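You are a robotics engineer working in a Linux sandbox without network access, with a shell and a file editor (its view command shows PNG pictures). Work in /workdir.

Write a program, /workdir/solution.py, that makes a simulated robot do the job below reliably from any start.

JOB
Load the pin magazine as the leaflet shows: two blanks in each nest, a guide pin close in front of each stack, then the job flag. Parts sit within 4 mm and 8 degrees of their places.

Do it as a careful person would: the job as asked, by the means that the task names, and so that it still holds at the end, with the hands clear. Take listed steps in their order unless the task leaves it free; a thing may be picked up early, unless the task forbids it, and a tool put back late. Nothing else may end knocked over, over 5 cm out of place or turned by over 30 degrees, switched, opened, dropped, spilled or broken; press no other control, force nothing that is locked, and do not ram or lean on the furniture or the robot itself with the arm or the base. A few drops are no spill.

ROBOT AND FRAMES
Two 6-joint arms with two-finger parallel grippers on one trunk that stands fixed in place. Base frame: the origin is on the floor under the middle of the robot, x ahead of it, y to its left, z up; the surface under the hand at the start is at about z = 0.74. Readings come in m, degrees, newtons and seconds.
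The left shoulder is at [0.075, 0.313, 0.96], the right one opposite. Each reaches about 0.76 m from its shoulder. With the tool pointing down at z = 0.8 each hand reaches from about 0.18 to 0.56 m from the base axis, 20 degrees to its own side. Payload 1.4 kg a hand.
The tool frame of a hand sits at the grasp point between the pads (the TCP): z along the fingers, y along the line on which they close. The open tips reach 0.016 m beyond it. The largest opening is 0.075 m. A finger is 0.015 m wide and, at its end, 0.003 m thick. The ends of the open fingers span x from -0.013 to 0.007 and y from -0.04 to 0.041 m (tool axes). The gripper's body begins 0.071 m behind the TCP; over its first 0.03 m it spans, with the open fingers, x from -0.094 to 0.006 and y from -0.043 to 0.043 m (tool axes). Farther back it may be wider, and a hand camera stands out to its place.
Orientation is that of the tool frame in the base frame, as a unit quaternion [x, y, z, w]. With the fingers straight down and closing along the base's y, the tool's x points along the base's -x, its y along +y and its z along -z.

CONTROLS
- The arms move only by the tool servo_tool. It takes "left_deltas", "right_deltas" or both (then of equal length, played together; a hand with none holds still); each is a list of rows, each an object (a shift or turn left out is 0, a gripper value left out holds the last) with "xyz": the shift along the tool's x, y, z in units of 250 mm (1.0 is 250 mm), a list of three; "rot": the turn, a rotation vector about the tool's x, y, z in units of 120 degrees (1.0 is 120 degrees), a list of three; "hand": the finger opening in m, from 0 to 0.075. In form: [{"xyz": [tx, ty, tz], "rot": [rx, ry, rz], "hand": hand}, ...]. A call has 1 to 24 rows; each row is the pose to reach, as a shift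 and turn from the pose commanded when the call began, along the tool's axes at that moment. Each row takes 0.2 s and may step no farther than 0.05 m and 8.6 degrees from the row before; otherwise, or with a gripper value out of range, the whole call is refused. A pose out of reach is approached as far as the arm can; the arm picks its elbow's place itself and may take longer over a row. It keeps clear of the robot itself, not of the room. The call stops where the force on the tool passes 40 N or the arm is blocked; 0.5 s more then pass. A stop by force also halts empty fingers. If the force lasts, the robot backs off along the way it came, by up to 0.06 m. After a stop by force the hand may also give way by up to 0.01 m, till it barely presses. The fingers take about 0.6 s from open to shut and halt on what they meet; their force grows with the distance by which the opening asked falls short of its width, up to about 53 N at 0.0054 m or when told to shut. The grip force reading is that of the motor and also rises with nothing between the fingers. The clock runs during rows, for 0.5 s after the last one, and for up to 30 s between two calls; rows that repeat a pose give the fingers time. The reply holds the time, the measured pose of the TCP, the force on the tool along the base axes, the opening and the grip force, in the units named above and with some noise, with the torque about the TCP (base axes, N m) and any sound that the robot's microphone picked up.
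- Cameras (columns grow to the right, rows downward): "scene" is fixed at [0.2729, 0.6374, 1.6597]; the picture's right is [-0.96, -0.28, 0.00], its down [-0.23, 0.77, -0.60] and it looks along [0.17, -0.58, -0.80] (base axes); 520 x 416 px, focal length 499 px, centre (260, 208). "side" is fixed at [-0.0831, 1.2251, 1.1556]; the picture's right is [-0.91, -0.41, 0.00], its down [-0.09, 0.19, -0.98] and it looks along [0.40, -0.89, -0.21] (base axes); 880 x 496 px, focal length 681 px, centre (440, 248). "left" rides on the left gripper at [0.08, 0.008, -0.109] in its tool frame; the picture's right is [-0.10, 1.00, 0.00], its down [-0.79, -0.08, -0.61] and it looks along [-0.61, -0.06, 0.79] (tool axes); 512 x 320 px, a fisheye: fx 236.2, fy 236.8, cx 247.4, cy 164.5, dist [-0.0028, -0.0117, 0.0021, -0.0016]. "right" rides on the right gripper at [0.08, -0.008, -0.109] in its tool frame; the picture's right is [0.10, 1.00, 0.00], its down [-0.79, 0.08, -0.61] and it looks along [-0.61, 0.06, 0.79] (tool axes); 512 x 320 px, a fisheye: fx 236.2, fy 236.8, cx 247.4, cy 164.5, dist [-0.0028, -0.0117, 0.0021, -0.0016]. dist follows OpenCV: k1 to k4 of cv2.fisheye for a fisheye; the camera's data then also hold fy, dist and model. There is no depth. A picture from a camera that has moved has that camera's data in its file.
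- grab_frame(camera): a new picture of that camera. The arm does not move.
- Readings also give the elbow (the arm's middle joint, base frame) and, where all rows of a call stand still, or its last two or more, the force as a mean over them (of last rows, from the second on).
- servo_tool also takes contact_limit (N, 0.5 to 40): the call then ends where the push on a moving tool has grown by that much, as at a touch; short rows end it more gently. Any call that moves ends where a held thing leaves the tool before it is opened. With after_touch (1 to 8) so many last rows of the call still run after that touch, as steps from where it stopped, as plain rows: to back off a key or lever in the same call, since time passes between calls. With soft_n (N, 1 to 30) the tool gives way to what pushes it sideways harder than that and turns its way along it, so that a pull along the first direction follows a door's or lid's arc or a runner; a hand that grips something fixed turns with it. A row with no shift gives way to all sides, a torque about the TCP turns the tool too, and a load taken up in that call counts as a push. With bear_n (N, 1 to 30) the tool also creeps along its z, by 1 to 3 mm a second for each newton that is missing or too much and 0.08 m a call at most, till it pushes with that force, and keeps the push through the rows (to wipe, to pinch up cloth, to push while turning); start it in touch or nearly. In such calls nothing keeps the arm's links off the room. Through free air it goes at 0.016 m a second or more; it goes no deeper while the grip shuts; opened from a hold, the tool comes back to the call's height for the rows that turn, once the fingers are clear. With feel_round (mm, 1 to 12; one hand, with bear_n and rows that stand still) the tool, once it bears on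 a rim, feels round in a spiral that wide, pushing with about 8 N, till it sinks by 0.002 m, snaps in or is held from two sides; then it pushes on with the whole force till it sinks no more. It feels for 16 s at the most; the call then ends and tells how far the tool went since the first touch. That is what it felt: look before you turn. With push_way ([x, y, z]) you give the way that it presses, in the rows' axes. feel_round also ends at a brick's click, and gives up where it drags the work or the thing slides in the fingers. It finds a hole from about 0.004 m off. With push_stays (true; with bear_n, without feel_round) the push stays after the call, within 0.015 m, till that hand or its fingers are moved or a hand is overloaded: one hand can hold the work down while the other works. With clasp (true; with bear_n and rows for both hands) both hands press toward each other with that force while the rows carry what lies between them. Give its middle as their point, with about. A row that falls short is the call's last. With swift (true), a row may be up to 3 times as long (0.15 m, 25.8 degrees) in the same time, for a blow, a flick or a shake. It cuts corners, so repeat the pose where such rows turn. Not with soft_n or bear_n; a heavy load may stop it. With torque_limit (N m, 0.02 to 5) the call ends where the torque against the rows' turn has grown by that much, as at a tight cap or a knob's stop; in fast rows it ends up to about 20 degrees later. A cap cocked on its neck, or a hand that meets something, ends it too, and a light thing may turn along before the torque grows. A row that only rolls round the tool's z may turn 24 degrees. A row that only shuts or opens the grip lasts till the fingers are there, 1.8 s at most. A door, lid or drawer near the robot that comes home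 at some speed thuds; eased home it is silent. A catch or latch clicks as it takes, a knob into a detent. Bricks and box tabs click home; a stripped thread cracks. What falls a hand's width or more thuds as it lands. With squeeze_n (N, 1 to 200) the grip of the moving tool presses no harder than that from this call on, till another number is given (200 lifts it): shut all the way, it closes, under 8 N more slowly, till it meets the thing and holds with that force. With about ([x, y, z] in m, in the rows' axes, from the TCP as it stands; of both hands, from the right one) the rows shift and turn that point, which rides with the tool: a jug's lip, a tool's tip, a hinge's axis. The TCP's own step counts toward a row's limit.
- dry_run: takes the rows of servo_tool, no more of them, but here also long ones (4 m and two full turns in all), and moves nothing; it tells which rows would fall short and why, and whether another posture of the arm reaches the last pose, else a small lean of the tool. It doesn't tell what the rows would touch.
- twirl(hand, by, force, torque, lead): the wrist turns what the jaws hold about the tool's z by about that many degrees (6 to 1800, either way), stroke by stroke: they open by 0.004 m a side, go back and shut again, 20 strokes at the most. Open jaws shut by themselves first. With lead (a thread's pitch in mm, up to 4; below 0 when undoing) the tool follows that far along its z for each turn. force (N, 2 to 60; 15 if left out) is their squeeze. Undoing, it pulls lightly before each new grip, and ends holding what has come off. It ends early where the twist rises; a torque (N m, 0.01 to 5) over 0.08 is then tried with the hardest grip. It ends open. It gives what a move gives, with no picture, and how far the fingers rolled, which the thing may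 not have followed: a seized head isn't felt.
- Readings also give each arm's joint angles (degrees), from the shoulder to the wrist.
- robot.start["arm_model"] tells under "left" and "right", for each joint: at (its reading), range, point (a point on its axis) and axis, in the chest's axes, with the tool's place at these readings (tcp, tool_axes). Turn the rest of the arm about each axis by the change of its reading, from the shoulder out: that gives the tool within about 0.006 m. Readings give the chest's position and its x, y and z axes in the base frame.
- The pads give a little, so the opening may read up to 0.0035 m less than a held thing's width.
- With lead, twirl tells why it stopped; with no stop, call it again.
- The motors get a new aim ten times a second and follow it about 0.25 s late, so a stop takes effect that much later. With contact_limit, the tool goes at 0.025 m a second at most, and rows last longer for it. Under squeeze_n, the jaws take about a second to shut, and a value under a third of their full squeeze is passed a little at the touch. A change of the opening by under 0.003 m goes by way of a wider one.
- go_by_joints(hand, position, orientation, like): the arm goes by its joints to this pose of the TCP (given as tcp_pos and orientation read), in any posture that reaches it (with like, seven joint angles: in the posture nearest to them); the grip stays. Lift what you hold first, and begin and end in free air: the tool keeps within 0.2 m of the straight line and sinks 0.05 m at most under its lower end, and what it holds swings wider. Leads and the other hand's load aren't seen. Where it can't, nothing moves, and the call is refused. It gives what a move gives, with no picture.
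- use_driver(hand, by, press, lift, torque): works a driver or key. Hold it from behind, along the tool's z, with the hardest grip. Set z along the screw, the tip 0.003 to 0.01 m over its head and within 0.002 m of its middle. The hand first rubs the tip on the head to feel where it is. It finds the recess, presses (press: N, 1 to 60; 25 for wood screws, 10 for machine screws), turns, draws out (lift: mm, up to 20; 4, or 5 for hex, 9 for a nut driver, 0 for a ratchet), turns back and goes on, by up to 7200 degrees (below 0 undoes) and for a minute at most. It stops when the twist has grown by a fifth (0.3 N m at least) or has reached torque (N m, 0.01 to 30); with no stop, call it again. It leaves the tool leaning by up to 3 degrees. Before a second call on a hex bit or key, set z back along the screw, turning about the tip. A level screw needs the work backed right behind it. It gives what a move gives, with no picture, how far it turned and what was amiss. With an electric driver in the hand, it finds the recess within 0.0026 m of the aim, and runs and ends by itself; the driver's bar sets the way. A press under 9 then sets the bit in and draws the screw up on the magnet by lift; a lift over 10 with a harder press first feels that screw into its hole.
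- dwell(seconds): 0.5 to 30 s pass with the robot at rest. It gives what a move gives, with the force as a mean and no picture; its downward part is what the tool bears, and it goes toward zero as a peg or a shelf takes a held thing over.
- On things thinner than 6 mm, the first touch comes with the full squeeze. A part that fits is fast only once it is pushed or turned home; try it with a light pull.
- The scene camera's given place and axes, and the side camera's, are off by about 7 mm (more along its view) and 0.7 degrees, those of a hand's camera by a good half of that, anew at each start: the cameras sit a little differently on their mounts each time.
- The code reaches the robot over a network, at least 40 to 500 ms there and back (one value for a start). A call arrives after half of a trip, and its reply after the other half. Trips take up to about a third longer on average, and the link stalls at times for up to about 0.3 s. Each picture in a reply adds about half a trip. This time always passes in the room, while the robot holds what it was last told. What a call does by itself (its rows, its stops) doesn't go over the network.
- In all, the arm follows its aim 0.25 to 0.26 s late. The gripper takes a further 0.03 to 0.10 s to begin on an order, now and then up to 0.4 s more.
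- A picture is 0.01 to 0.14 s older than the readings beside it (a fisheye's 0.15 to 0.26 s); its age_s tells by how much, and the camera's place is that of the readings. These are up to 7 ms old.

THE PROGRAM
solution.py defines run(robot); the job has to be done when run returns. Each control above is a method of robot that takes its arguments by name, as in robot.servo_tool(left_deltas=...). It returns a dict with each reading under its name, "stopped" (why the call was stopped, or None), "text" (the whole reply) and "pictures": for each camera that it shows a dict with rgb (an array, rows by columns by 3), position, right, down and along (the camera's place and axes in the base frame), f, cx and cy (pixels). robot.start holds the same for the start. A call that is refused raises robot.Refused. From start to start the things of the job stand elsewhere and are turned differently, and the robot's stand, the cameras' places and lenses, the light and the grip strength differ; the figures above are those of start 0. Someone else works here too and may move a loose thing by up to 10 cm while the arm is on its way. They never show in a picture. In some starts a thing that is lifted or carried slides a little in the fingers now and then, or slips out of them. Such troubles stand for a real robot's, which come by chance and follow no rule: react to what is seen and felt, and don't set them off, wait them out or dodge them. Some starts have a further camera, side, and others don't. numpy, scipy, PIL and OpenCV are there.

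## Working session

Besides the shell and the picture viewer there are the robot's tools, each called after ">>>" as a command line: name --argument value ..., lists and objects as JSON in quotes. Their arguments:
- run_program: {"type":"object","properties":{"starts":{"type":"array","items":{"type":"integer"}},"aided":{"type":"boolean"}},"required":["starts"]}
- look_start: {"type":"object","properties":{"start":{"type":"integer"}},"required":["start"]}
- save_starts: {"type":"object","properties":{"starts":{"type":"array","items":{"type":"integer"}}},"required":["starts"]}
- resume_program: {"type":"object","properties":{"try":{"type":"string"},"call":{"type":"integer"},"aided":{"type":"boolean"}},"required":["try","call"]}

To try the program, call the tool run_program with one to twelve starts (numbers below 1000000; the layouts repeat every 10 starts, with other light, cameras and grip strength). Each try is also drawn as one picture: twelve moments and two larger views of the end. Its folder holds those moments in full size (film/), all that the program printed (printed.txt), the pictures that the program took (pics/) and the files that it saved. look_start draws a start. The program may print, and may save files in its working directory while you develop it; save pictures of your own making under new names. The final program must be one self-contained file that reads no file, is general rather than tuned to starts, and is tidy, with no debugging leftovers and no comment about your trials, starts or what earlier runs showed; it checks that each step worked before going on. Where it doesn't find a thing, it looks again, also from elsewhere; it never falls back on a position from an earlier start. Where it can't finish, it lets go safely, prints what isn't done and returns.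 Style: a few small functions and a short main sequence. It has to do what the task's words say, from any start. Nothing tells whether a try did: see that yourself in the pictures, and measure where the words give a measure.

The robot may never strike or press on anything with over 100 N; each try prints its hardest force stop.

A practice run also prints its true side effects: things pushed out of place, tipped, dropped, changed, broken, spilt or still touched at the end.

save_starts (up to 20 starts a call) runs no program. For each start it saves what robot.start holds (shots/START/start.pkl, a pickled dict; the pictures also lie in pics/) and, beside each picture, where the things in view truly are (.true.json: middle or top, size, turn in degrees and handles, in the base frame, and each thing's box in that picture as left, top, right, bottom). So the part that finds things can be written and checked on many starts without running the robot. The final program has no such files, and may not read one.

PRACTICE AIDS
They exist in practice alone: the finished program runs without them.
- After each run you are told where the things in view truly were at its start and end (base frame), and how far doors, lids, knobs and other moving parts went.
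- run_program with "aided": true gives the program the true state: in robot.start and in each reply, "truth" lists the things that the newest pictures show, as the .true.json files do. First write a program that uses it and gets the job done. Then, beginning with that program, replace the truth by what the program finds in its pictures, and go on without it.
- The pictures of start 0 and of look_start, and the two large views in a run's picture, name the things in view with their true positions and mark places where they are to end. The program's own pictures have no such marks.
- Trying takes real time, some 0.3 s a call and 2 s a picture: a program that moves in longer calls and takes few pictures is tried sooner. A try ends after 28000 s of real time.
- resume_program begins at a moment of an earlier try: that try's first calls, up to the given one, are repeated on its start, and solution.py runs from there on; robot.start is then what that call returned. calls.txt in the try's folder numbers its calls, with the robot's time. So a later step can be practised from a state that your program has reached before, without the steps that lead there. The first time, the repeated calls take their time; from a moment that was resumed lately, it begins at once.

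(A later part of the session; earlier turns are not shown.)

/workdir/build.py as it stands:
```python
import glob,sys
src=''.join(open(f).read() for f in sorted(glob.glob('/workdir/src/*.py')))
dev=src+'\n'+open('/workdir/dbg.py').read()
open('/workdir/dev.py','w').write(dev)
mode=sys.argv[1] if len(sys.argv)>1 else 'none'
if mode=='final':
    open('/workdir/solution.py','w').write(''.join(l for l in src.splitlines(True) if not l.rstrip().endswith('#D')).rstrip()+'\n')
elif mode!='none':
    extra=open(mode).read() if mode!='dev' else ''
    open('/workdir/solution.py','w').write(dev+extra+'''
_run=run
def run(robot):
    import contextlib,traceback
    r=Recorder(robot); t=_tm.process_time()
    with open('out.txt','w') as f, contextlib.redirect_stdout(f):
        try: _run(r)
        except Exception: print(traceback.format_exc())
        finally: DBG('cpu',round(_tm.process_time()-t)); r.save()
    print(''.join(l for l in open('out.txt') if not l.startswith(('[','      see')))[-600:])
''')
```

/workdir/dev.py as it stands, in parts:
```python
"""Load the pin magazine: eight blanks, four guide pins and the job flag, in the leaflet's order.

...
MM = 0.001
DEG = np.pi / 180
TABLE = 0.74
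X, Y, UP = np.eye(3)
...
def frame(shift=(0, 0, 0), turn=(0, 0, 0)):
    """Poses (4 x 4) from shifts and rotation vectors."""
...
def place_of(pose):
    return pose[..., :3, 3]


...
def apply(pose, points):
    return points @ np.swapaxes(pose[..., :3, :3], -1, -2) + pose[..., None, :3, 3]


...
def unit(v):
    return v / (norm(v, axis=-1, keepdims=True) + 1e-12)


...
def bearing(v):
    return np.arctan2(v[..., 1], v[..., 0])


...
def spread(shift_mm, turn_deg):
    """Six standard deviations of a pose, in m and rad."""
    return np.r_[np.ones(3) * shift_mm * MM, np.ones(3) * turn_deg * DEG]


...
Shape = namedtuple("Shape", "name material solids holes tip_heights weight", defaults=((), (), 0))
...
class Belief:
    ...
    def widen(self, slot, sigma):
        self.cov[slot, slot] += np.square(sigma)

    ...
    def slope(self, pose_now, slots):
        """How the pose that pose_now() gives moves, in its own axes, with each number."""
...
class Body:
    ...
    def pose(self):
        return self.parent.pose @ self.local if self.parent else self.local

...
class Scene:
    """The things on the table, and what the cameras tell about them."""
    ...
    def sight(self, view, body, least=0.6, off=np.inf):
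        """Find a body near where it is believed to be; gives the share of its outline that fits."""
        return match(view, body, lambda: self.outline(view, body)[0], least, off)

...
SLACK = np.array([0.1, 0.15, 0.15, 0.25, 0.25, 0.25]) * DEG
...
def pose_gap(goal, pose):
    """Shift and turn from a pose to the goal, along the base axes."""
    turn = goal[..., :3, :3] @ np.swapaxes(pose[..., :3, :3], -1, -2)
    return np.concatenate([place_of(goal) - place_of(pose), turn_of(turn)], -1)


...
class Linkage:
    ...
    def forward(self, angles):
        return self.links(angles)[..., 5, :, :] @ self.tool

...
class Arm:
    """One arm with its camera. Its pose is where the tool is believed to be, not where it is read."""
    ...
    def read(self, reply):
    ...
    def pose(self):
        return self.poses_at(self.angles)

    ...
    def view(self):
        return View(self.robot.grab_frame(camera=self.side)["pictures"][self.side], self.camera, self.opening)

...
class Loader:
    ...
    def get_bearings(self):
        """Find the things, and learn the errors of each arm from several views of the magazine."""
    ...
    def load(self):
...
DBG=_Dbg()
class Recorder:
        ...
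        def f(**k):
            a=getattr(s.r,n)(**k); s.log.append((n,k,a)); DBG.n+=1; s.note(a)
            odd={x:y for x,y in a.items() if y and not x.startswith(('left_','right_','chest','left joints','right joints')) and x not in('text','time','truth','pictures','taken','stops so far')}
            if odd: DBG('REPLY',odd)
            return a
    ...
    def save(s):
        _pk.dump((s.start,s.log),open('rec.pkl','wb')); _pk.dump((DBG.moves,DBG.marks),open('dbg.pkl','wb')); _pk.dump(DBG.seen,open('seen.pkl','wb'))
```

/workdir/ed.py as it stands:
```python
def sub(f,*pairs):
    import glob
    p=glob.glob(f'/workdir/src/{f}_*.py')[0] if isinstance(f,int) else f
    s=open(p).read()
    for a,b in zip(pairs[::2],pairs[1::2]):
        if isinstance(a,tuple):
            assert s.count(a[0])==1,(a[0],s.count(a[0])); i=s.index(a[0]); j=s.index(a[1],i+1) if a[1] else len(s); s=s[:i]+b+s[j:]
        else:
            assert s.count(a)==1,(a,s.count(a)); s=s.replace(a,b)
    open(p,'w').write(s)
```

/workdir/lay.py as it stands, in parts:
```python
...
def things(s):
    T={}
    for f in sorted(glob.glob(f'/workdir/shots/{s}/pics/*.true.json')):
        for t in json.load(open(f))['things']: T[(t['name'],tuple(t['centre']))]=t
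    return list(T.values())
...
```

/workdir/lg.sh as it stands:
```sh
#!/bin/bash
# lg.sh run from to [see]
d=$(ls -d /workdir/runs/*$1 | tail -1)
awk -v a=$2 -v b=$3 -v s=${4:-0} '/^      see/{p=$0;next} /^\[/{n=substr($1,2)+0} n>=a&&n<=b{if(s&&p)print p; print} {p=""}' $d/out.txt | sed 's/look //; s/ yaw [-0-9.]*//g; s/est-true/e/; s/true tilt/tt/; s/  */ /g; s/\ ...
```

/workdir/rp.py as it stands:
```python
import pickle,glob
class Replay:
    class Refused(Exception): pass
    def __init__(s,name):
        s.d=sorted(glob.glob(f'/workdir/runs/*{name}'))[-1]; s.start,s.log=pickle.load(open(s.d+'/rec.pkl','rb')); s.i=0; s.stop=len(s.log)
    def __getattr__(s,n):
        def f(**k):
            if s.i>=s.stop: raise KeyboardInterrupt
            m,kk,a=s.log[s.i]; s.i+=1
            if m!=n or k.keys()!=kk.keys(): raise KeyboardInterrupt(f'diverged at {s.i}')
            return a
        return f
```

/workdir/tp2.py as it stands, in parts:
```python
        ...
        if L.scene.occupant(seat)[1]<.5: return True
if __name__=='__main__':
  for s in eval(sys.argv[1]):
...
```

View /workdir/v/a.png

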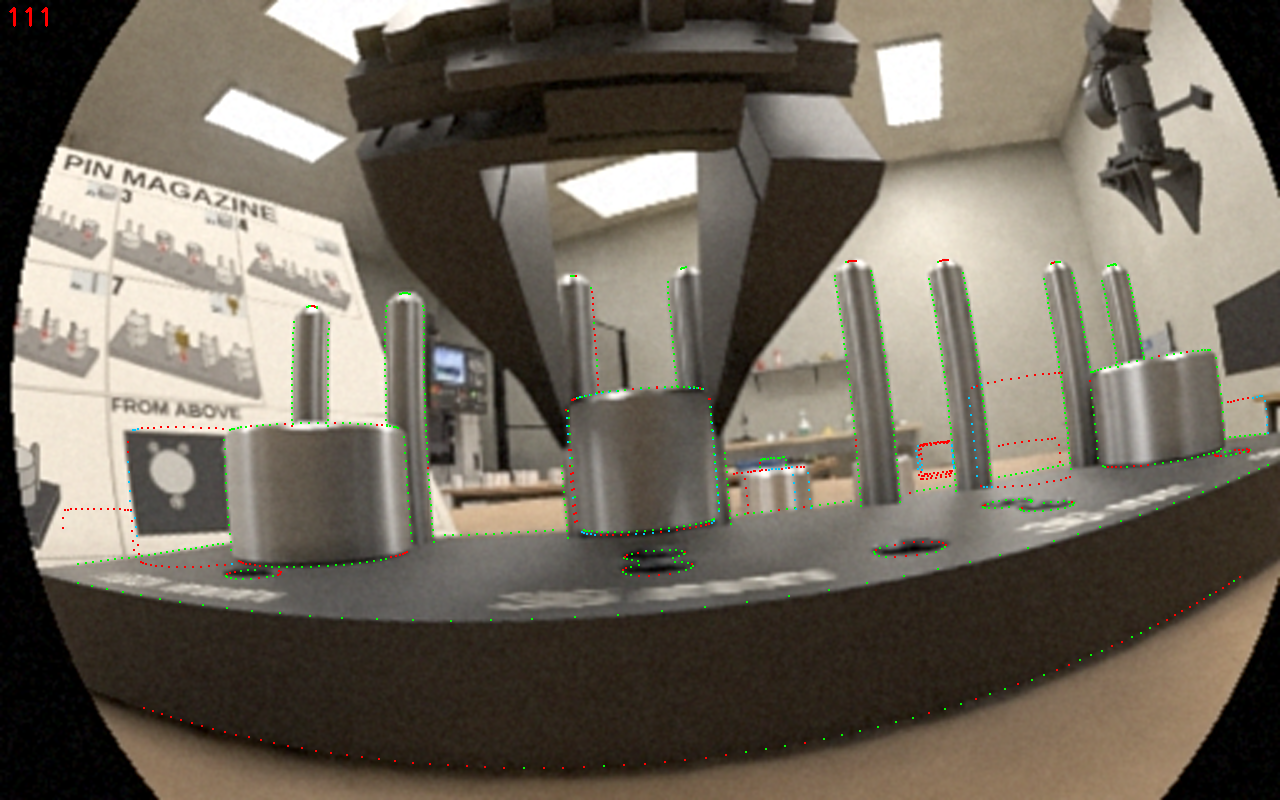

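```bash
cd /workdir; export OMP_NUM_THREADS=1 OPENBLAS_NUM_THREADS=1; grep -n "MOVE\|SETBACK\|LOST\|FOUND" runs/012_start23/out.txt | tail -22 | cut -c1-150 | head -14; cat > t15.py <<'E'
from dev import *
from rp import Replay
import sys,pickle
r=Replay(sys.argv[1]); r.stop=int(sys.argv[2]); R=Recorder(r); DBG.quiet=True
L=Loader(R)
try:
    L.get_bearings(); L.load()
except KeyboardInterrupt as e: print('stop',e,r.i)
L.scene.robot=None
for a in L.arms: a.robot=None
L.troubles=None
sc=L.scene
state=dict(mean=sc.belief.mean,cov=sc.belief.cov,things=[((sc.things+[sc.table]+L.arms+[None]).index(b.parent),b.home) for b in sc.things],arms=[{k:getattr(a,k) for k in('angles','lash','levers','opening')} for a in L.arms],pic=r.log[r.i][2],start=r.start,truth=DBG.truth,mag=DBG.mag)
pickle.dump(state,open(f'v/state_{sys.argv[1]}_{sys.argv[2]}.pkl','wb'))
E
```

```text
53:[57] MOVE the lower blank of nest 4 right 4.6  pitch 59 spin -30 tip [ 0.6  0.  20. ] off [-0.1 -0.2  3. ]
71:[95] MOVE the lower blank of nest 4 left 5.0 slide pitch 59 spin -40 tip [-11.9   0.   12. ] off [ 0. -0.  0.]
87:[135] MOVE the lower blank of nest 2 right 0.9  pitch 45 spin 0 tip [-1.4  0.  12. ] off [0. 0. 0.]
103:[162] MOVE the lower blank of nest 3 right 3.2  pitch 52 spin -10 tip [-0.5  0.  12. ] off [-0.  -0.1  2.2]
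119:[190] MOVE the upper blank of nest 1 right 0.0  pitch 35 spin 0 tip [-2.6  0.  12. ] off [0. 0. 0.]
135:[216] MOVE the upper blank of nest 4 right 4.8  pitch 59 spin -30 tip [ 0.6  0.  20. ] off [-0.1 -0.2  3. ]
154:[253] MOVE the upper blank of nest 2 right 0.9  pitch 45 spin 0 tip [-1.4  0.  12. ] off [0. 0. 0.]
170:[277] MOVE the upper blank of nest 4 left 4.1 slide pitch 59 spin -40 tip [-5.7  0.  12. ] off [0. 0. 0.]
186:[321] MOVE the upper blank of nest 3 right 3.2  pitch 52 spin -10 tip [-0.5  0.  12. ] off [-0.  -0.1  2.2]
202:[354] MOVE the guide pin of nest 1 left 1.6  pitch 35 spin -180 tip [-2.6  0.  77. ] off [0. 0. 6.]
210:[373] LOST guide pin
211:[373] LOST rack
213:[373] SETBACK work_on the guide pin is not where it was
216:[376] FOUND guide pin 0.68 est [ 305.2 -191.3    5.9] tilt 90.0 yaw 12 | est-true [ 397.6 -496.4  -46.1] true tilt 0 yaw -94.0
```

```bash
cd /workdir; export OMP_NUM_THREADS=1 OPENBLAS_NUM_THREADS=1; cat >> dbg.py <<'E'
def _named(robot): return dict({k:v for k,v in globals().items() if isinstance(v,Shape) or isinstance(v,type) and v.__module__==Shape.__module__},robot=robot,refused=robot.Refused)
def dump_state(L):
    import io
    ids={id(v):k for k,v in _named(L.scene.robot).items()}; f=io.BytesIO()
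    class P(_pk.Pickler):
        def persistent_id(s,o): return ids.get(id(o))
    P(f).dump((L,DBG.truth,getattr(DBG,'mag',None),DBG.n)); return f.getvalue()
def load_state(data,robot):
    import io
    named=_named(robot)
    class U(_pk.Unpickler):
        def persistent_load(s,k): return named[k]
    L,DBG.truth,DBG.mag,DBG.n=U(io.BytesIO(data)).load(); return L
DBG.states={}
E
sed -i "s/_pk.dump(DBG.seen,open('seen.pkl','wb'))/_pk.dump(DBG.seen,open('seen.pkl','wb')); _pk.dump(DBG.states,open('states.pkl','wb'))/" dbg.py
python - <<'E'
from ed import sub
sub(5,'''        variety = 0.5''','''        DBG.states[DBG.n] = dump_state(self)  #D
        variety = 0.5''')
E
python build.py
cat > t15.py <<'E'
from dev import *
from rp import Replay
import sys,pickle
r=Replay(sys.argv[1]); r.stop=int(sys.argv[2]); R=Recorder(r); DBG.quiet=True
L=Loader(R)
try:
    L.get_bearings(); L.load()
except KeyboardInterrupt as e: print('stop',e,r.i)
pickle.dump(DBG.states,open(f'v/states_{sys.argv[1]}.pkl','wb')); print(list(DBG.states))
E
(python t15.py 012_start23 380 & python t15.py 012_start32 420; wait) 2>&1 | tail; ./lg.sh 012_start23 354 374 1 300
```

```text
Setback: the guide pin is not where it was.
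Setback: no grip brings a part there.
Setback: no grip brings a part there.
Setback: no grip brings a part there.
Setback: no grip brings a part there.
Setback: no grip brings a part there.
Setback: no grip brings a part there.
Setback: no grip brings a part there.
Setback: no grip brings a part there.
[26, 57, 95, 135, 162, 190, 216, 253, 277, 321, 354, 377]
 see ma0.96/0.8/343 ra0.93/0.7/42 sm0.87/0.9/76 sm1.00/0.1/45 sm0.91/1.7/64 la0.95/0.8/81 sm1.00/0.7/43 la1.00/0.5/45
[354] right est [42.6 18.6 72.] tilt 0.0 | e [-0.1 -0.5 -0.] tt 0 F [0.2 0.6 -2.5]
[354] MOVE the guide pin of nest 1 left 1.6 pitch 35 spin -180 tip [-2.6 0. 77.] off [0. 0. 6.]
 see ra!0.46/3.6/28 gu!0.43/2.3/54 gu!0.46/2.1/54 gu!0.41/2.2/39 jo!0.17/1.3/23
[360] left est [-36.6 391.4 52.] tilt 0.0 | e [0.1 0.8 -0.] tt 0 F [-3.5 -1.3 -0.6]
 see ra!0.54/3.5/28 gu!0.48/2.3/54 gu!0.38/4.5/55 gu!0.49/2.1/39 jo!0.13/0.9/23
[361] left est [-36.6 391.4 52.] tilt 0.0 | e [0.1 0.8 -0.] tt 0 F [-3.5 -1.3 -0.6]
 see ra!0.53/3.2/34 gu!0.45/2.2/51 gu!0.33/4.5/52 gu!0.28/0.6/61 gu!0.42/2.4/33 jo!0.23/1.4/30
[363] left est [-36.6 391.4 52.] tilt 0.0 | e [0.1 0.8 -0.] tt 0 F [1.3 1.3 1.]
 see (2.7) (8.9) (7.3) (4.3) (4.1) (4.0) (4.0) (3.2) (3.1) ra!0.41/3.4/39 gu!0.32/0.6/50 gu!0.48/3.3/50 gu!0.45/1.5/74 gu!0.41/1.8/61 jo!0.23/1.5/31 gu!0.42/3.7/36
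[373] LOST guide pin
[373] LOST rack
 see gu!0.17/0.9/48 gu!0.04/0.4/71 gu!0.57/0.3/40 gu!0.60/1.6/40 gu!0.55/0.9/40 gu!0.53/0.8/40
[373] SETBACK work_on the guide pin is not where it was
Setback: the guide pin is not where it was.
```

```bash
cd /workdir; export OMP_NUM_THREADS=1 OPENBLAS_NUM_THREADS=1; cat > st.py <<'E'
from dev import *
from rp import Replay
import sys,pickle,os
np.set_printoptions(precision=2,suppress=True,linewidth=200)
def state(run,n):
    r=Replay(run); f=f'v/states_{run}.pkl'; S=pickle.load(open(f if os.path.exists(f) else r.d+'/states.pkl','rb'))
    R=Recorder(r); r.i=n; return load_state(S[n],R),r
E
cat > t16.py <<'E'
from st import *
L,r=state('012_start23',354); a=L.arms[0]; sc=L.scene; B=sc.belief
for n in range(354,359):
    if 'left_deltas' in r.log[n][1]: a.read(r.log[n][2])
r.i=359; v=a.view(); print('q',a.angles/DEG)
def show():
    for k in('offset','sag','slack'): s=getattr(a,k); print(k,B.mean[s]/DEG,np.sqrt(B.cov[s,s])/DEG)
    print('rack',place_of(sc.rack.pose)*1e3,bearing(sc.rack.pose[:3,0])/DEG,np.sqrt(B.cov[sc.rack.slot,sc.rack.slot])/spread(1,1),[t for t in DBG.truth if 'rack' in t['name']])
    S=B.slope(lambda:inv(v.camera.pose)@sc.rack.pose,np.r_[v.camera.slots,sc.rack.slots]); print('seen sd',np.sqrt(np.diag(S@B.cov@S.T))/spread(1,1))
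show(); p0=a.pose
B.widen(a.slack,5*SLACK)
print([round(sc.sight(v,b),2) for b in [sc.rack]+sc.things[-5:]]); DBG(); show(); print(pose_gap(a.pose,p0)/spread(1,1))
E
python t16.py; python ov.py 012_start23 360,363
```

```text
q [-23.52  39.38  77.11  26.71  93.01   1.6 ]
offset [-1.45  2.64 -2.61  1.98 -2.04  0.34] [0.07 0.34 0.37 0.24 0.16 0.25]
sag [ 0.    1.31  0.82  2.68 -5.04  0.  ] [0.   0.56 0.94 1.74 1.51 0.  ]
slack [ 0. -0. -0. -0. -0. -0.] [0.1  0.15 0.15 0.25 0.25 0.25]
rack [525.03 493.41 740.  ] -102.92865040854772 [0.46 1.14 0.   0.   0.   0.22] [{'name': 'pin rack', 'centre': [0.515, 0.492, 0.753], 'size': [0.134, 0.094, 0.026], 'yaw': -102.0, 'tilt': 0, 'foot_top_z': [0.74, 0.766]}]
seen sd [2.27 2.07 1.63 0.34 0.31 0.36]
[np.float64(1.0), np.float64(0.98), 0.0, 0.0, np.float64(0.81), np.float64(0.47)]
      see ra1.00/2.2/30 gu0.97/2.6/40 gu0.81/0.6/54 jo!0.47/1.3/19
[355]
offset [-1.42  2.59 -2.6   1.99 -2.01  0.39] [0.07 0.34 0.37 0.24 0.16 0.25]
sag [ 0.    1.23  0.83  2.63 -4.89  0.  ] [0.   0.56 0.94 1.73 1.51 0.  ]
slack [ 1.11  0.3  -0.49  0.4  -0.65  1.65] [0.25 0.37 0.58 0.55 0.59 0.47]
rack [524.94 493.65 740.  ] -102.95058702530832 [0.46 1.11 0.   0.   0.   0.21] [{'name': 'pin rack', 'centre': [0.515, 0.492, 0.753], 'size': [0.134, 0.094, 0.026], 'yaw': -102.0, 'tilt': 0, 'foot_top_z': [0.74, 0.766]}]
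seen sd [0.99 0.96 1.16 0.29 0.33 0.5 ]
[  6.11 -12.52  -0.44  -1.44  -0.43  -0.12]
```

View /workdir/v/a.png

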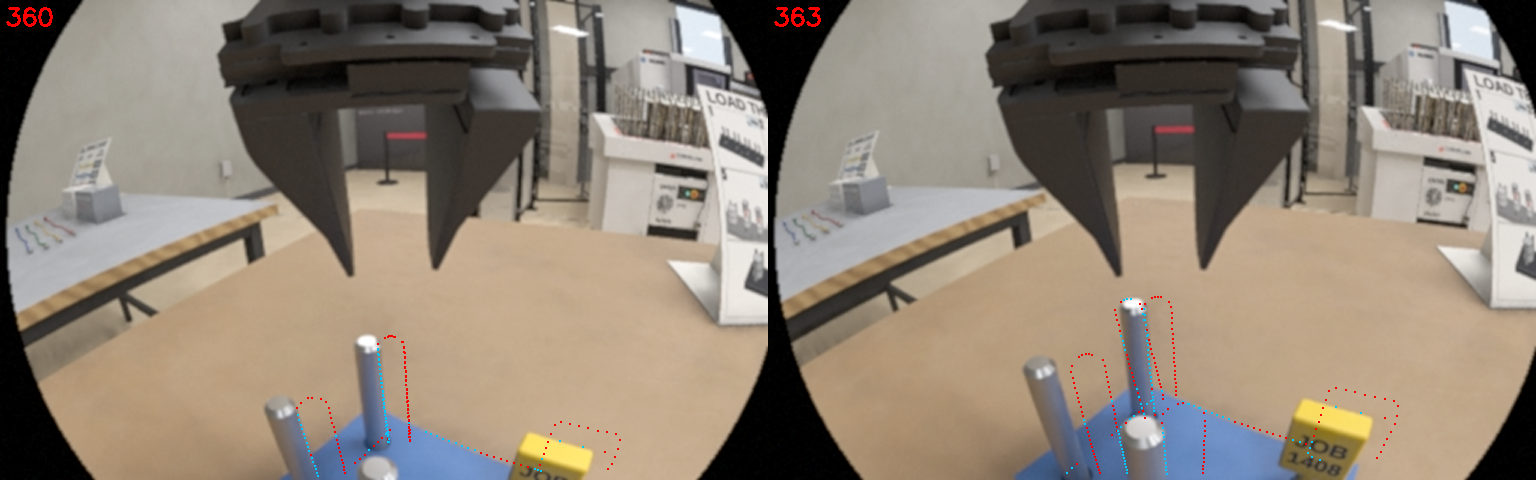

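```bash
cd /workdir; cat tq2.py; head -c 1500 tq.py
```

```text
from dev import *
import pickle
S=pickle.load(open('seen.pkl','rb')); rows=[]
for name,foots,z0,z1,hw,k in (('magazine',[s.foot for s in MAGAZINE.solids[1:]],76,96,10,10),('guide pin',[np.zeros(3)],76,96,10,10),('job flag',[np.zeros(3)],15,75,20,5)):
    C=[]
    for p,n,T in S:
        if n!=name: continue
        for f in foots:
            e=inv(T)[:3,3]-f-(z1-5)*MM*UP; c=apply(T,(f+(z1-5)*MM*UP)[None])[0]
            if abs(c[1]/c[2])<.7 and abs(c[0]/c[2])<1.2 and c[2]>0: C.append((norm(e)*(1+3*abs(unit(e)[2]))+(name=='job flag')*abs(unit(e)[0]),p,T,f,e))
    C.sort(key=lambda c:c[0]); ims=[]
    for _,p,T,f,e in C[:9]:
        v=View(p,None); u=np.cross(UP,unit(level(e))) if name!='job flag' else X
        a,z=np.meshgrid(np.arange(-hw*k,hw*k)/k,np.arange(z1*k,z0*k,-1)/k)
        im=np.uint8(np.clip(sample(np.float32(p['rgb']),v.project(apply(T,f+(a[...,None]*u+z[...,None]*UP)*MM)),cv2.INTER_CUBIC),0,255))
        st=2 if k==10 else 5
        im[::st*k,::st*k]=(255,0,0); im[1::st*k,::st*k]=(255,0,0)
        cv2.putText(im,f"{np.degrees(np.arcsin(unit(e)[2])):.0f} {norm(e)*1e3:.0f}",(2,len(im)-5),0,.5,(0,255,0)); ims.append(im)
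    rows.append(np.hstack(ims))
cv2.imwrite('v/a.png',np.vstack(rows)[:,:,::-1])
from dev import *
import pickle,json,sys,time
class R:
    def grab_frame(s,camera): return s.cur
DBG.quiet=True; out=[]
for s in (6,11,13):
    r=R(); r.cur=r.start=pickle.load(open(f'runs/005_start{s}/start.pkl','rb')); sc=Scene(r)
    sc.survey(sc.fixed_view('scene'))
    A={k:Arm(sc,k) for k in('left','right')}
    for i,(side,g,last) in enumerate(pickle.load(open(f'runs/005_start{s}/log.pkl','rb'))):
        a=A[side]; a.read(last); r.cur=g; v=a.view()
        if i%22==0: a.sight_fingers(v)
        for b in sc.bodies:
            if sc.sight(v,b,.6) and i>3:
                out.append((g['pictures'][side],b.shape.name,inv(v.camera.pose)@b.pose@sc.belief.error(sc.belief.jitter)))
pickle.dump(out,open('seen.pkl','wb'))
```

```bash
cd /workdir; export OMP_NUM_THREADS=1 OPENBLAS_NUM_THREADS=1; cat > t17.py <<'E'
from dev import *
import pickle,sys,glob
from scipy.optimize import least_squares
np.set_printoptions(precision=2,suppress=True,linewidth=220)
def data(d):
    start,log=pickle.load(open(d+'/rec.pkl','rb')); seen=pickle.load(open(d+'/seen.pkl','rb'))
    class R: pass
    r=R(); r.start=start; sc=Scene(r); A={s:Arm(sc,s) for s in('left','right')}; out={s:[] for s in A}; by={}
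    for s in seen: by.setdefault(s[0],[]).append(s)
    truth={}; ways={s:np.zeros(6) for s in A}
    for i,(n,k,a) in enumerate(log):
        if n=='servo_tool':
            for s in A:
                if f'{s}_deltas' in k: q=A[s].angles; A[s].read(a); ways[s]=np.clip(ways[s]+(A[s].angles-q)/(.14*DEG),-1,1); A[s].gf=a[f'{s}_gripper_force']
        else:
            for t in a.get('truth',[]):
                if t['name'] in('pin magazine','pin rack'): truth[t['name']]=t
            s=k['camera']
            if s not in A: continue
            if abs(A[s].force).max()>9: continue
            w=0 if A[s].gf<20 else {49:1.7,35:.9,11:.7,29:.2}[min((49,35,11,29),key=lambda x:abs(x-A[s].opening*1e3))]
            for _,name,T,share,ok,cnt in by.get(i+1,[]):
                if not ok or share<.85: continue
                if name=='magazine' and cnt>250: kind=0; P=np.array([[-.12,0,.024],[.12,0,.024],[0,.037,.098],[0,-.05,.024]]); W=P
                elif name=='rack' and cnt>60: kind=1; P=np.array([[-.04,0,.026],[.04,0,.026]]); W=P
                elif 'blank' in name and cnt>50:
                    kind=2; P=np.array([[0,0,.016]]); e=apply(A[s].camera.pose@T,P)[0]
                    C=[t['centre'] for t in a['truth'] if t['name']==name and abs(t['centre'][2]-.756)<.001 and norm(t['centre']-e)<.05]
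                    if len(C)!=1 or w: continue
                    W=np.array(C)
                else: continue
                for p,x in zip(apply(T,P),W): out[s].append((A[s].angles,A[s].levers,ways[s],w,kind,x,p,i+1))
    return [(s,A[s].linkage,A[s].camera.home,[np.array(c) for c in zip(*out[s])],truth) for s in A]
if __name__=='__main__':
    D={d[5:]:data(d) for d in sorted(glob.glob('runs/012_*'))}
    pickle.dump(D,open('v/cal.pkl','wb'))
E
python t17.py; cat > t18.py <<'E'
from t17 import *
D=pickle.load(open('v/cal.pkl','rb'))
def fit(K,mount,cols,truth,terms):
    q,lev,ways,w,kind,x,p,n=cols; q0=q.mean(0)
    F={'off':np.ones_like(q),'sag':lev,'lash':ways,'gain':q-q0,'quad':(q-q0)**2,'load':lev*w[:,None],'cube':(q-q0)**3}
    S={'off':3,'sag':3,'lash':.3,'gain':2,'quad':2,'load':2,'cube':2}
    T=[t for t in terms if t in F]; base='base' in terms
    H=[frame([*truth[k]['centre'][:2],TABLE],truth[k]['yaw']*DEG*UP) for k in('pin magazine','pin rack')]
    sig=np.r_[spread(3.6,.4),spread((.3,.3,.01),(.01,.01,.3)),spread((.3,.3,.01),(.01,.01,.3)),spread(5,.5) if base else spread(.01,.01),np.repeat([S[t] for t in T],6)*DEG]
    def res(z,raw=False):
        v=(z*sig).reshape(-1,6); E=[frame(u[:3],u[3:]) for u in v[:4]]
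        e=sum(F[t]*u for t,u in zip(T,v[4:])); B=frame(K.points[0])
        cam=B@E[3]@inv(B)@K.forward(q+e)@mount@E[0]
        W=np.where((kind==0)[:,None],apply(H[0]@E[1],x),np.where((kind==1)[:,None],apply(H[1]@E[2],x),x))
        d=apply(inv(cam),W[:,None])[:,0]-p; u=unit(p); al=(d*u).sum(1,keepdims=True); d=(d-.7*al*u)/MM
        return d if raw else np.r_[d.ravel()/2,z]
    z=least_squares(res,np.zeros(len(sig)),max_nfev=8).x; d=norm(res(z,True),axis=1)
    return np.sqrt((d**2).mean()),d.max(),dict(zip(['mount','m','r','base']+T,(z*sig).reshape(-1,6)))
if __name__=='__main__':
  M=[('off','sag','lash'),('off','sag','lash','base'),('off','sag','lash','load'),('off','sag','lash','gain'),('off','sag','lash','gain','quad'),('off','sag','lash','gain','quad','load'),('off','lash','gain','quad')]
  tot=[]
  for d,v in D.items():
    for s,K,mount,cols,truth in v:
        if len(cols[0])<100: continue
        R=[fit(K,mount,cols,truth,m) for m in M]; tot.append([r[:2] for r in R])
        print(d[-2:],s[0],len(cols[0]),' '.join(f'{r[0]:.2f}/{r[1]:.1f}' for r in R),'gain',R[5][2]['gain']/DEG,flush=True)
  print(np.mean(tot,0).T)
E
python t18.py
```

```text
20 l 143 1.21/7.1 0.58/1.6 1.17/7.5 1.08/7.1 0.99/6.0 0.99/6.2 1.02/5.6 gain [ 0.3   1.    0.03  0.43  0.35 -0.4 ]
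20 r 156 2.77/7.6 1.15/5.5 2.69/7.5 1.74/4.3 1.60/5.4 1.44/4.4 1.71/5.3 gain [-1.01 -1.02  0.16  0.02 -1.03 -1.48]
21 r 239 1.21/3.4 0.64/1.9 1.19/3.4 0.77/2.0 0.73/1.9 0.71/1.9 0.73/2.0 gain [ 0.44  0.48 -0.19  0.11  0.09  0.44]
22 l 210 1.14/3.0 0.56/2.2 1.08/3.0 1.06/3.4 0.98/3.6 0.92/3.5 0.99/3.8 gain [-0.4   0.17 -0.03 -0.01 -0.27  0.24]
22 r 124 2.06/4.9 0.65/1.9 2.02/5.0 1.14/3.3 1.02/3.1 0.99/3.0 1.06/3.3 gain [ 0.92  0.13 -0.78 -0.02  0.08  0.28]
23 r 176 1.77/8.2 1.31/7.3 1.65/7.1 1.59/8.2 1.45/6.7 1.33/5.7 1.53/7.3 gain [ 0.41  0.27 -0.41 -0.76  0.41 -0.39]
24 r 154 1.50/4.4 0.68/1.9 1.39/4.1 1.13/3.0 0.98/2.5 0.90/2.5 1.00/2.7 gain [ 0.53  0.16 -0.38 -0.13  0.86  0.19]
25 r 229 1.99/6.6 0.80/2.2 1.95/6.4 1.28/3.1 1.23/3.3 1.17/3.2 1.28/3.0 gain [-0.75 -0.29  0.37  0.49 -1.71 -0.48]
26 l 359 0.78/3.3 0.53/1.8 0.78/3.3 0.61/1.8 0.58/1.8 0.57/1.7 0.59/1.8 gain [-0.37 -0.11 -0.18 -0.09 -0.38 -0.65]
26 r 132 4.47/19.9 3.70/17.2 4.43/19.6 3.87/15.8 3.19/9.7 3.15/9.5 3.38/9.7 gain [-0.7  -0.68  0.47  2.01 -0.48  0.14]
27 r 168 2.46/8.1 1.00/4.0 2.20/7.1 1.61/4.7 1.30/3.7 1.14/2.9 1.33/3.7 gain [-1.16 -0.82  0.15  0.26 -1.83 -0.21]
28 r 135 1.46/3.8 0.75/2.5 1.34/4.4 1.01/3.1 0.96/2.6 0.93/3.1 1.00/2.7 gain [-0.63 -0.2   0.01 -0.04 -0.7  -0.05]
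29 l 218 1.46/4.8 0.54/1.6 1.44/4.8 0.88/3.2 0.75/2.4 0.75/2.3 0.77/2.3 gain [-1.08 -1.15 -0.43 -0.23 -0.49 -0.96]
29 r 153 2.29/8.6 0.68/1.7 2.21/8.6 1.49/4.7 1.24/4.0 1.22/3.9 1.34/3.4 gain [-0.37 -0.15  0.34  0.87 -0.28 -0.29]
32 l 162 1.13/3.2 0.56/1.4 1.07/2.9 1.05/3.4 0.95/3.4 0.90/3.3 0.97/3.6 gain [-0.41  0.08 -0.1   0.17 -0.06  0.6 ]
32 r 163 2.21/4.8 0.64/1.3 2.09/4.7 1.26/3.1 1.18/3.2 1.14/3.2 1.23/3.5 gain [ 1.04  0.04 -0.91 -0.09  0.14  0.14]
34 r 147 1.43/4.1 0.72/1.4 1.33/4.1 1.12/2.8 0.97/2.5 0.88/2.2 0.97/2.6 gain [ 0.55  0.42 -0.19  0.22  0.84  0.43]
[[1.84 0.91 1.77 1.33 1.18 1.12 1.23]
 [6.22 3.38 6.08 4.54 3.87 3.67 3.9 ]]
```

```bash
cd /workdir; export OMP_NUM_THREADS=1 OPENBLAS_NUM_THREADS=1; cat > t19.py <<'E'
from t18 import *
M=[('off','base'),('off','lash','base'),('off','sag','lash','base'),('off','sag','lash','load','base'),('off','sag','lash','load','gain','quad','base')]
tot=[];P=[]
for d,v in D.items():
    for s,K,mount,cols,truth in v:
        if len(cols[0])<100 or d[-2:]+s[0]=='26r': continue
        R=[fit(K,mount,cols,truth,m) for m in M]; tot.append([r[:2] for r in R]); P.append(R[3][2])
        print(d[-2:],s[0],' '.join(f'{r[0]:.2f}' for r in R),'base',R[3][2]['base']/spread(1,1),'off',R[3][2]['off']/DEG,flush=True)
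print(np.mean(tot,0).T)
for k in P[0]:
    a=np.array([p[k] for p in P])/(spread(1,1) if k in('mount','m','r','base') else DEG); print(k,a.mean(0),a.std(0))
E
sed -i 's/spread(5,.5) if base/spread(8,1) if base/' t18.py; python t19.py
```

```text
20 l 1.04 0.66 0.57 0.57 0.53 base [-2.45  3.94 -2.57  0.34 -0.59  0.15] off [-1.34 -0.61  0.08 -0.6  -5.39 -2.38]
20 r 1.46 1.16 1.15 1.11 1.06 base [13.55  3.22 -1.82 -0.11 -0.72 -0.01] off [-0.13  0.73 -0.16  3.51  1.66  4.68]
21 r 1.09 0.73 0.64 0.63 0.60 base [-7.48  0.89  0.73 -0.07 -0.44 -0.05] off [-0.49 -0.48  0.09 -1.63 -1.59 -1.5 ]
22 l 1.04 0.57 0.54 0.51 0.49 base [ 2.72  2.25 -0.83 -0.03 -1.31  0.02] off [-0.14  0.69  0.16  0.45 -0.82  1.22]
22 r 1.06 0.70 0.64 0.63 0.52 base [-8.63 -1.37 -1.84 -0.21 -0.64 -0.03] off [-0.23  0.13 -0.28 -1.66 -1.32 -0.75]
23 r 1.74 1.35 1.31 1.27 1.08 base [-2.64 -4.18  2.36  0.02 -0.66  0.05] off [ 0.45  0.64  0.28 -1.78  0.41  3.87]
24 r 1.07 0.72 0.66 0.62 0.56 base [-8.13  0.32  0.52 -0.01 -1.02  0.04] off [ 0.39  0.82 -0.42 -1.67  1.41  0.53]
25 r 1.13 0.84 0.79 0.78 0.71 base [ 5.78  1.93 -0.03 -0.12 -1.24 -0.02] off [-0.22  1.13 -0.36  1.64 -0.35 -3.1 ]
26 l 1.05 0.56 0.53 0.51 0.50 base [ 2.66 -0.92  2.36 -0.07 -0.77 -0.04] off [ 0.35  0.38  0.5  -0.28  1.42  1.21]
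27 r 1.48 1.11 0.99 0.93 0.79 base [12.57 -0.56 -2.62  0.24 -1.11  0.06] off [ 0.57  1.59 -1.07  3.22  1.13 -0.43]
28 r 1.33 0.89 0.72 0.72 0.60 base [ 1.67  2.23 -0.88 -0.05 -1.28  0.04] off [ 0.38  1.12 -0.57  0.69  0.98 -3.47]
29 l 1.14 0.56 0.53 0.51 0.51 base [11.71  2.03 -1.09  0.11 -0.77  0.04] off [-0.36  0.68 -0.09  2.94 -0.73  3.82]
29 r 1.21 0.71 0.65 0.61 0.57 base [10.73 -3.18 -3.22  0.1  -1.34 -0.03] off [-0.28  0.36 -0.05  2.9  -1.59 -0.77]
32 l 0.98 0.56 0.54 0.53 0.49 base [ 2.19  1.32  0.7   0.05 -1.26  0.04] off [-0.38  0.4   0.2   0.42 -0.84  0.63]
32 r 1.12 0.73 0.63 0.60 0.49 base [-8.87 -1.44 -1.01 -0.2  -0.8  -0.03] off [-0.25  0.62 -0.56 -1.62 -1.37 -1.13]
34 r 1.10 0.74 0.69 0.67 0.62 base [-7.54  0.65 -0.57 -0.04 -0.91  0.04] off [ 0.38  0.71 -0.27 -1.58  1.34  0.04]
[[1.19 0.79 0.72 0.7  0.63]
 [3.26 2.69 2.51 2.4  2.03]]
mount [ 0.94  0.72 -1.92 -0.09  0.07  0.01] [2.4  1.8  5.37 0.19 0.25 0.17]
m [ 0.01 -0.03 -0.    0.    0.    0.14] [0.04 0.06 0.   0.   0.   0.23]
r [-0.02  0.02 -0.   -0.   -0.   -0.02] [0.03 0.03 0.   0.   0.   0.02]
base [ 1.11  0.45 -0.61 -0.   -0.93  0.02] [7.8  2.18 1.6  0.14 0.29 0.05]
off [-0.08  0.56 -0.16  0.31 -0.35  0.16] [0.47 0.54 0.38 1.92 1.74 2.33]
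sag [ 0.   -0.82 -0.37 -0.49 -1.18 -0.04] [0.   0.54 0.62 0.66 1.03 0.12]
lash [-0.12 -0.04 -0.02 -0.01 -0.04 -0.04] [0.02 0.02 0.01 0.02 0.04 0.02]
load [-0.   -0.07  0.03 -0.28 -0.46 -0.01] [0.   0.08 0.16 0.54 0.43 0.02]
```

```bash
cd /workdir; export OMP_NUM_THREADS=1 OPENBLAS_NUM_THREADS=1; sed -i "s/spread(3.6,.4),spread/spread(15 if 'tool' in terms else 3.6,.4),spread/; s/spread(8,1) if base else spread(.01,.01)/spread(8 if base else .01,1 if 'tilt' in terms else .001)/" t18.py; cat > t19.py <<'E'
from t18 import *
b=('off','sag','lash')
M=[b+('tool',),b+('base',),b+('base','tool'),b+('base','tilt'),b+('base','tool','tilt'),b+('tilt',)]
tot=[];P=[]
for d,v in D.items():
    for s,K,mount,cols,truth in v:
        if len(cols[0])<100 or d[-2:]+s[0]=='26r': continue
        R=[fit(K,mount,cols,truth,m) for m in M]; tot.append([r[:2] for r in R]); P.append([r[2] for r in R])
        print(d[-2:],s[0],' '.join(f'{r[0]:.2f}' for r in R),'base',R[1][2]['base'][:3]/MM,'off',R[1][2]['off']/DEG,'mount',R[1][2]['mount'][:3]/MM,flush=True)
print(np.mean(tot,0).T)
for j in (1,4):
  for k in P[0][j]:
    a=np.array([p[j][k] for p in P])/(spread(1,1) if k in('mount','m','r','base') else DEG); print(k,a.mean(0),a.std(0))
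E
python t19.py
```

```text
20 l 1.22 0.89 0.89 0.57 0.57 0.71 base [-0.24  6.95 -1.98] off [-1.26 -0.73  0.39 -0.53 -5.45 -2.38] mount [-0.7   2.38  3.36]
20 r 2.77 1.43 1.42 1.15 1.14 1.87 base [15.76  0.56  0.81] off [ 0.    0.36 -0.    3.35  1.55  4.61] mount [3.26 2.41 0.29]
21 r 1.21 0.74 0.72 0.64 0.62 1.08 base [-5.86 -0.78  1.68] off [-0.52 -0.9   0.39 -1.64 -1.75 -1.51] mount [ 5.24  4.13 -5.27]
22 l 1.14 0.97 0.96 0.54 0.54 0.59 base [6.87 4.27 1.19] off [ 0.15 -0.21  0.32  0.64 -0.63  1.1 ] mount [-0.47 -0.42 -4.87]
22 r 2.06 0.90 0.90 0.64 0.64 2.00 base [-7.71 -2.64 -0.8 ] off [-0.15  0.14 -0.31 -1.72 -1.23 -0.65] mount [2.77 0.69 1.54]
23 r 1.76 1.44 1.44 1.31 1.31 1.55 base [-0.91 -5.77  2.85] off [ 0.66  0.25  0.45 -1.87  0.68  3.93] mount [ 3.84  4.85 -5.33]
24 r 1.48 1.08 1.08 0.66 0.65 1.28 base [-4.81 -1.97  8.28] off [ 0.42  1.74 -0.83 -1.71  1.07  0.49] mount [ 1.42  3.14 -1.57]
25 r 1.99 1.34 1.33 0.79 0.78 1.12 base [ 9.58 -1.    0.9 ] off [-0.19 -0.73  0.61  1.49 -0.34 -3.25] mount [5.2  2.41 4.18]
26 l 0.78 0.59 0.58 0.53 0.53 0.58 base [ 4.94 -0.62  5.09] off [ 0.38 -0.47  0.81 -0.26  1.33  1.08] mount [-1.55  0.75 -0.1 ]
27 r 2.47 1.30 1.28 0.99 0.99 1.88 base [15.03 -1.44 -2.67] off [ 0.82  0.7  -0.89  3.37  1.48 -0.46] mount [ -1.79   1.85 -15.55]
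28 r 1.45 1.14 1.13 0.72 0.72 0.86 base [3.62 1.15 1.53] off [ 0.59  0.19 -0.17  0.87  1.09 -3.32] mount [ -5.14  -2.76 -11.26]
29 l 1.47 0.64 0.64 0.53 0.53 0.99 base [14.08  2.7   1.64] off [-0.37 -0.08  0.17  2.95 -0.85  3.62] mount [2.92 0.06 2.95]
29 r 2.29 1.04 1.03 0.65 0.64 1.46 base [13.98 -4.71  0.65] off [-0.17 -0.47  0.26  2.96 -1.62 -0.78] mount [ 0.26 -1.3  -8.72]
32 l 1.13 0.92 0.92 0.54 0.54 0.55 base [6.89 3.96 2.29] off [ 0.04 -0.52  0.38  0.51 -0.57  0.6 ] mount [-2.53 -0.37 -3.6 ]
32 r 2.21 0.96 0.96 0.63 0.63 2.14 base [-7.88 -3.21 -0.04] off [-0.13  0.28 -0.46 -1.8  -1.26 -1.06] mount [4.05 0.73 3.77]
34 r 1.42 1.07 1.07 0.69 0.69 1.23 base [-4.68 -1.38  5.44] off [ 0.4   1.29 -0.47 -1.59  1.01 -0.01] mount [2.13 3.44 0.28]
[[1.68 1.03 1.02 0.72 0.72 1.24]
 [5.37 3.26 3.27 2.51 2.5  3.86]]
mount [ 1.18  1.37 -2.49 -0.13  0.07  0.  ] [2.91 2.   5.56 0.26 0.3  0.24]
m [ 0.03 -0.    0.   -0.    0.    0.12] [0.07 0.1  0.   0.   0.   0.22]
r [-0.05  0.    0.   -0.    0.   -0.03] [0.05 0.05 0.   0.   0.   0.03]
base [ 3.67 -0.25  1.68 -0.   -0.    0.  ] [8.21 3.29 2.68 0.   0.   0.  ]
off [ 0.04  0.05  0.04  0.31 -0.34  0.13] [0.5  0.71 0.49 1.94 1.74 2.3 ]
sag [ 0.   -0.74 -0.43  0.85 -0.63 -0.03] [0.   0.82 0.93 1.52 1.08 0.14]
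lash [-0.13 -0.04 -0.03 -0.02 -0.04 -0.05] [0.02 0.02 0.01 0.03 0.04 0.04]
mount [ 1.19  1.36 -2.28 -0.09  0.04  0.02] [2.77 2.41 5.77 0.19 0.25 0.17]
m [ 0.   -0.02  0.    0.   -0.    0.13] [0.05 0.06 0.   0.   0.   0.24]
r [-0.02  0.02 -0.   -0.   -0.   -0.02] [0.03 0.04 0.   0.   0.   0.02]
base [ 1.25  0.34 -1.4  -0.04 -0.91  0.01] [7.81 2.14 1.82 0.14 0.29 0.05]
off [-0.08  0.48 -0.17  0.35 -0.38  0.15] [0.48 0.49 0.42 1.91 1.74 2.35]
sag [ 0.   -0.9  -0.39 -0.23 -1.03 -0.03] [0.   0.46 0.65 0.65 1.01 0.13]
lash [-0.13 -0.04 -0.02 -0.01 -0.04 -0.04] [0.02 0.01 0.01 0.02 0.04 0.03]
```

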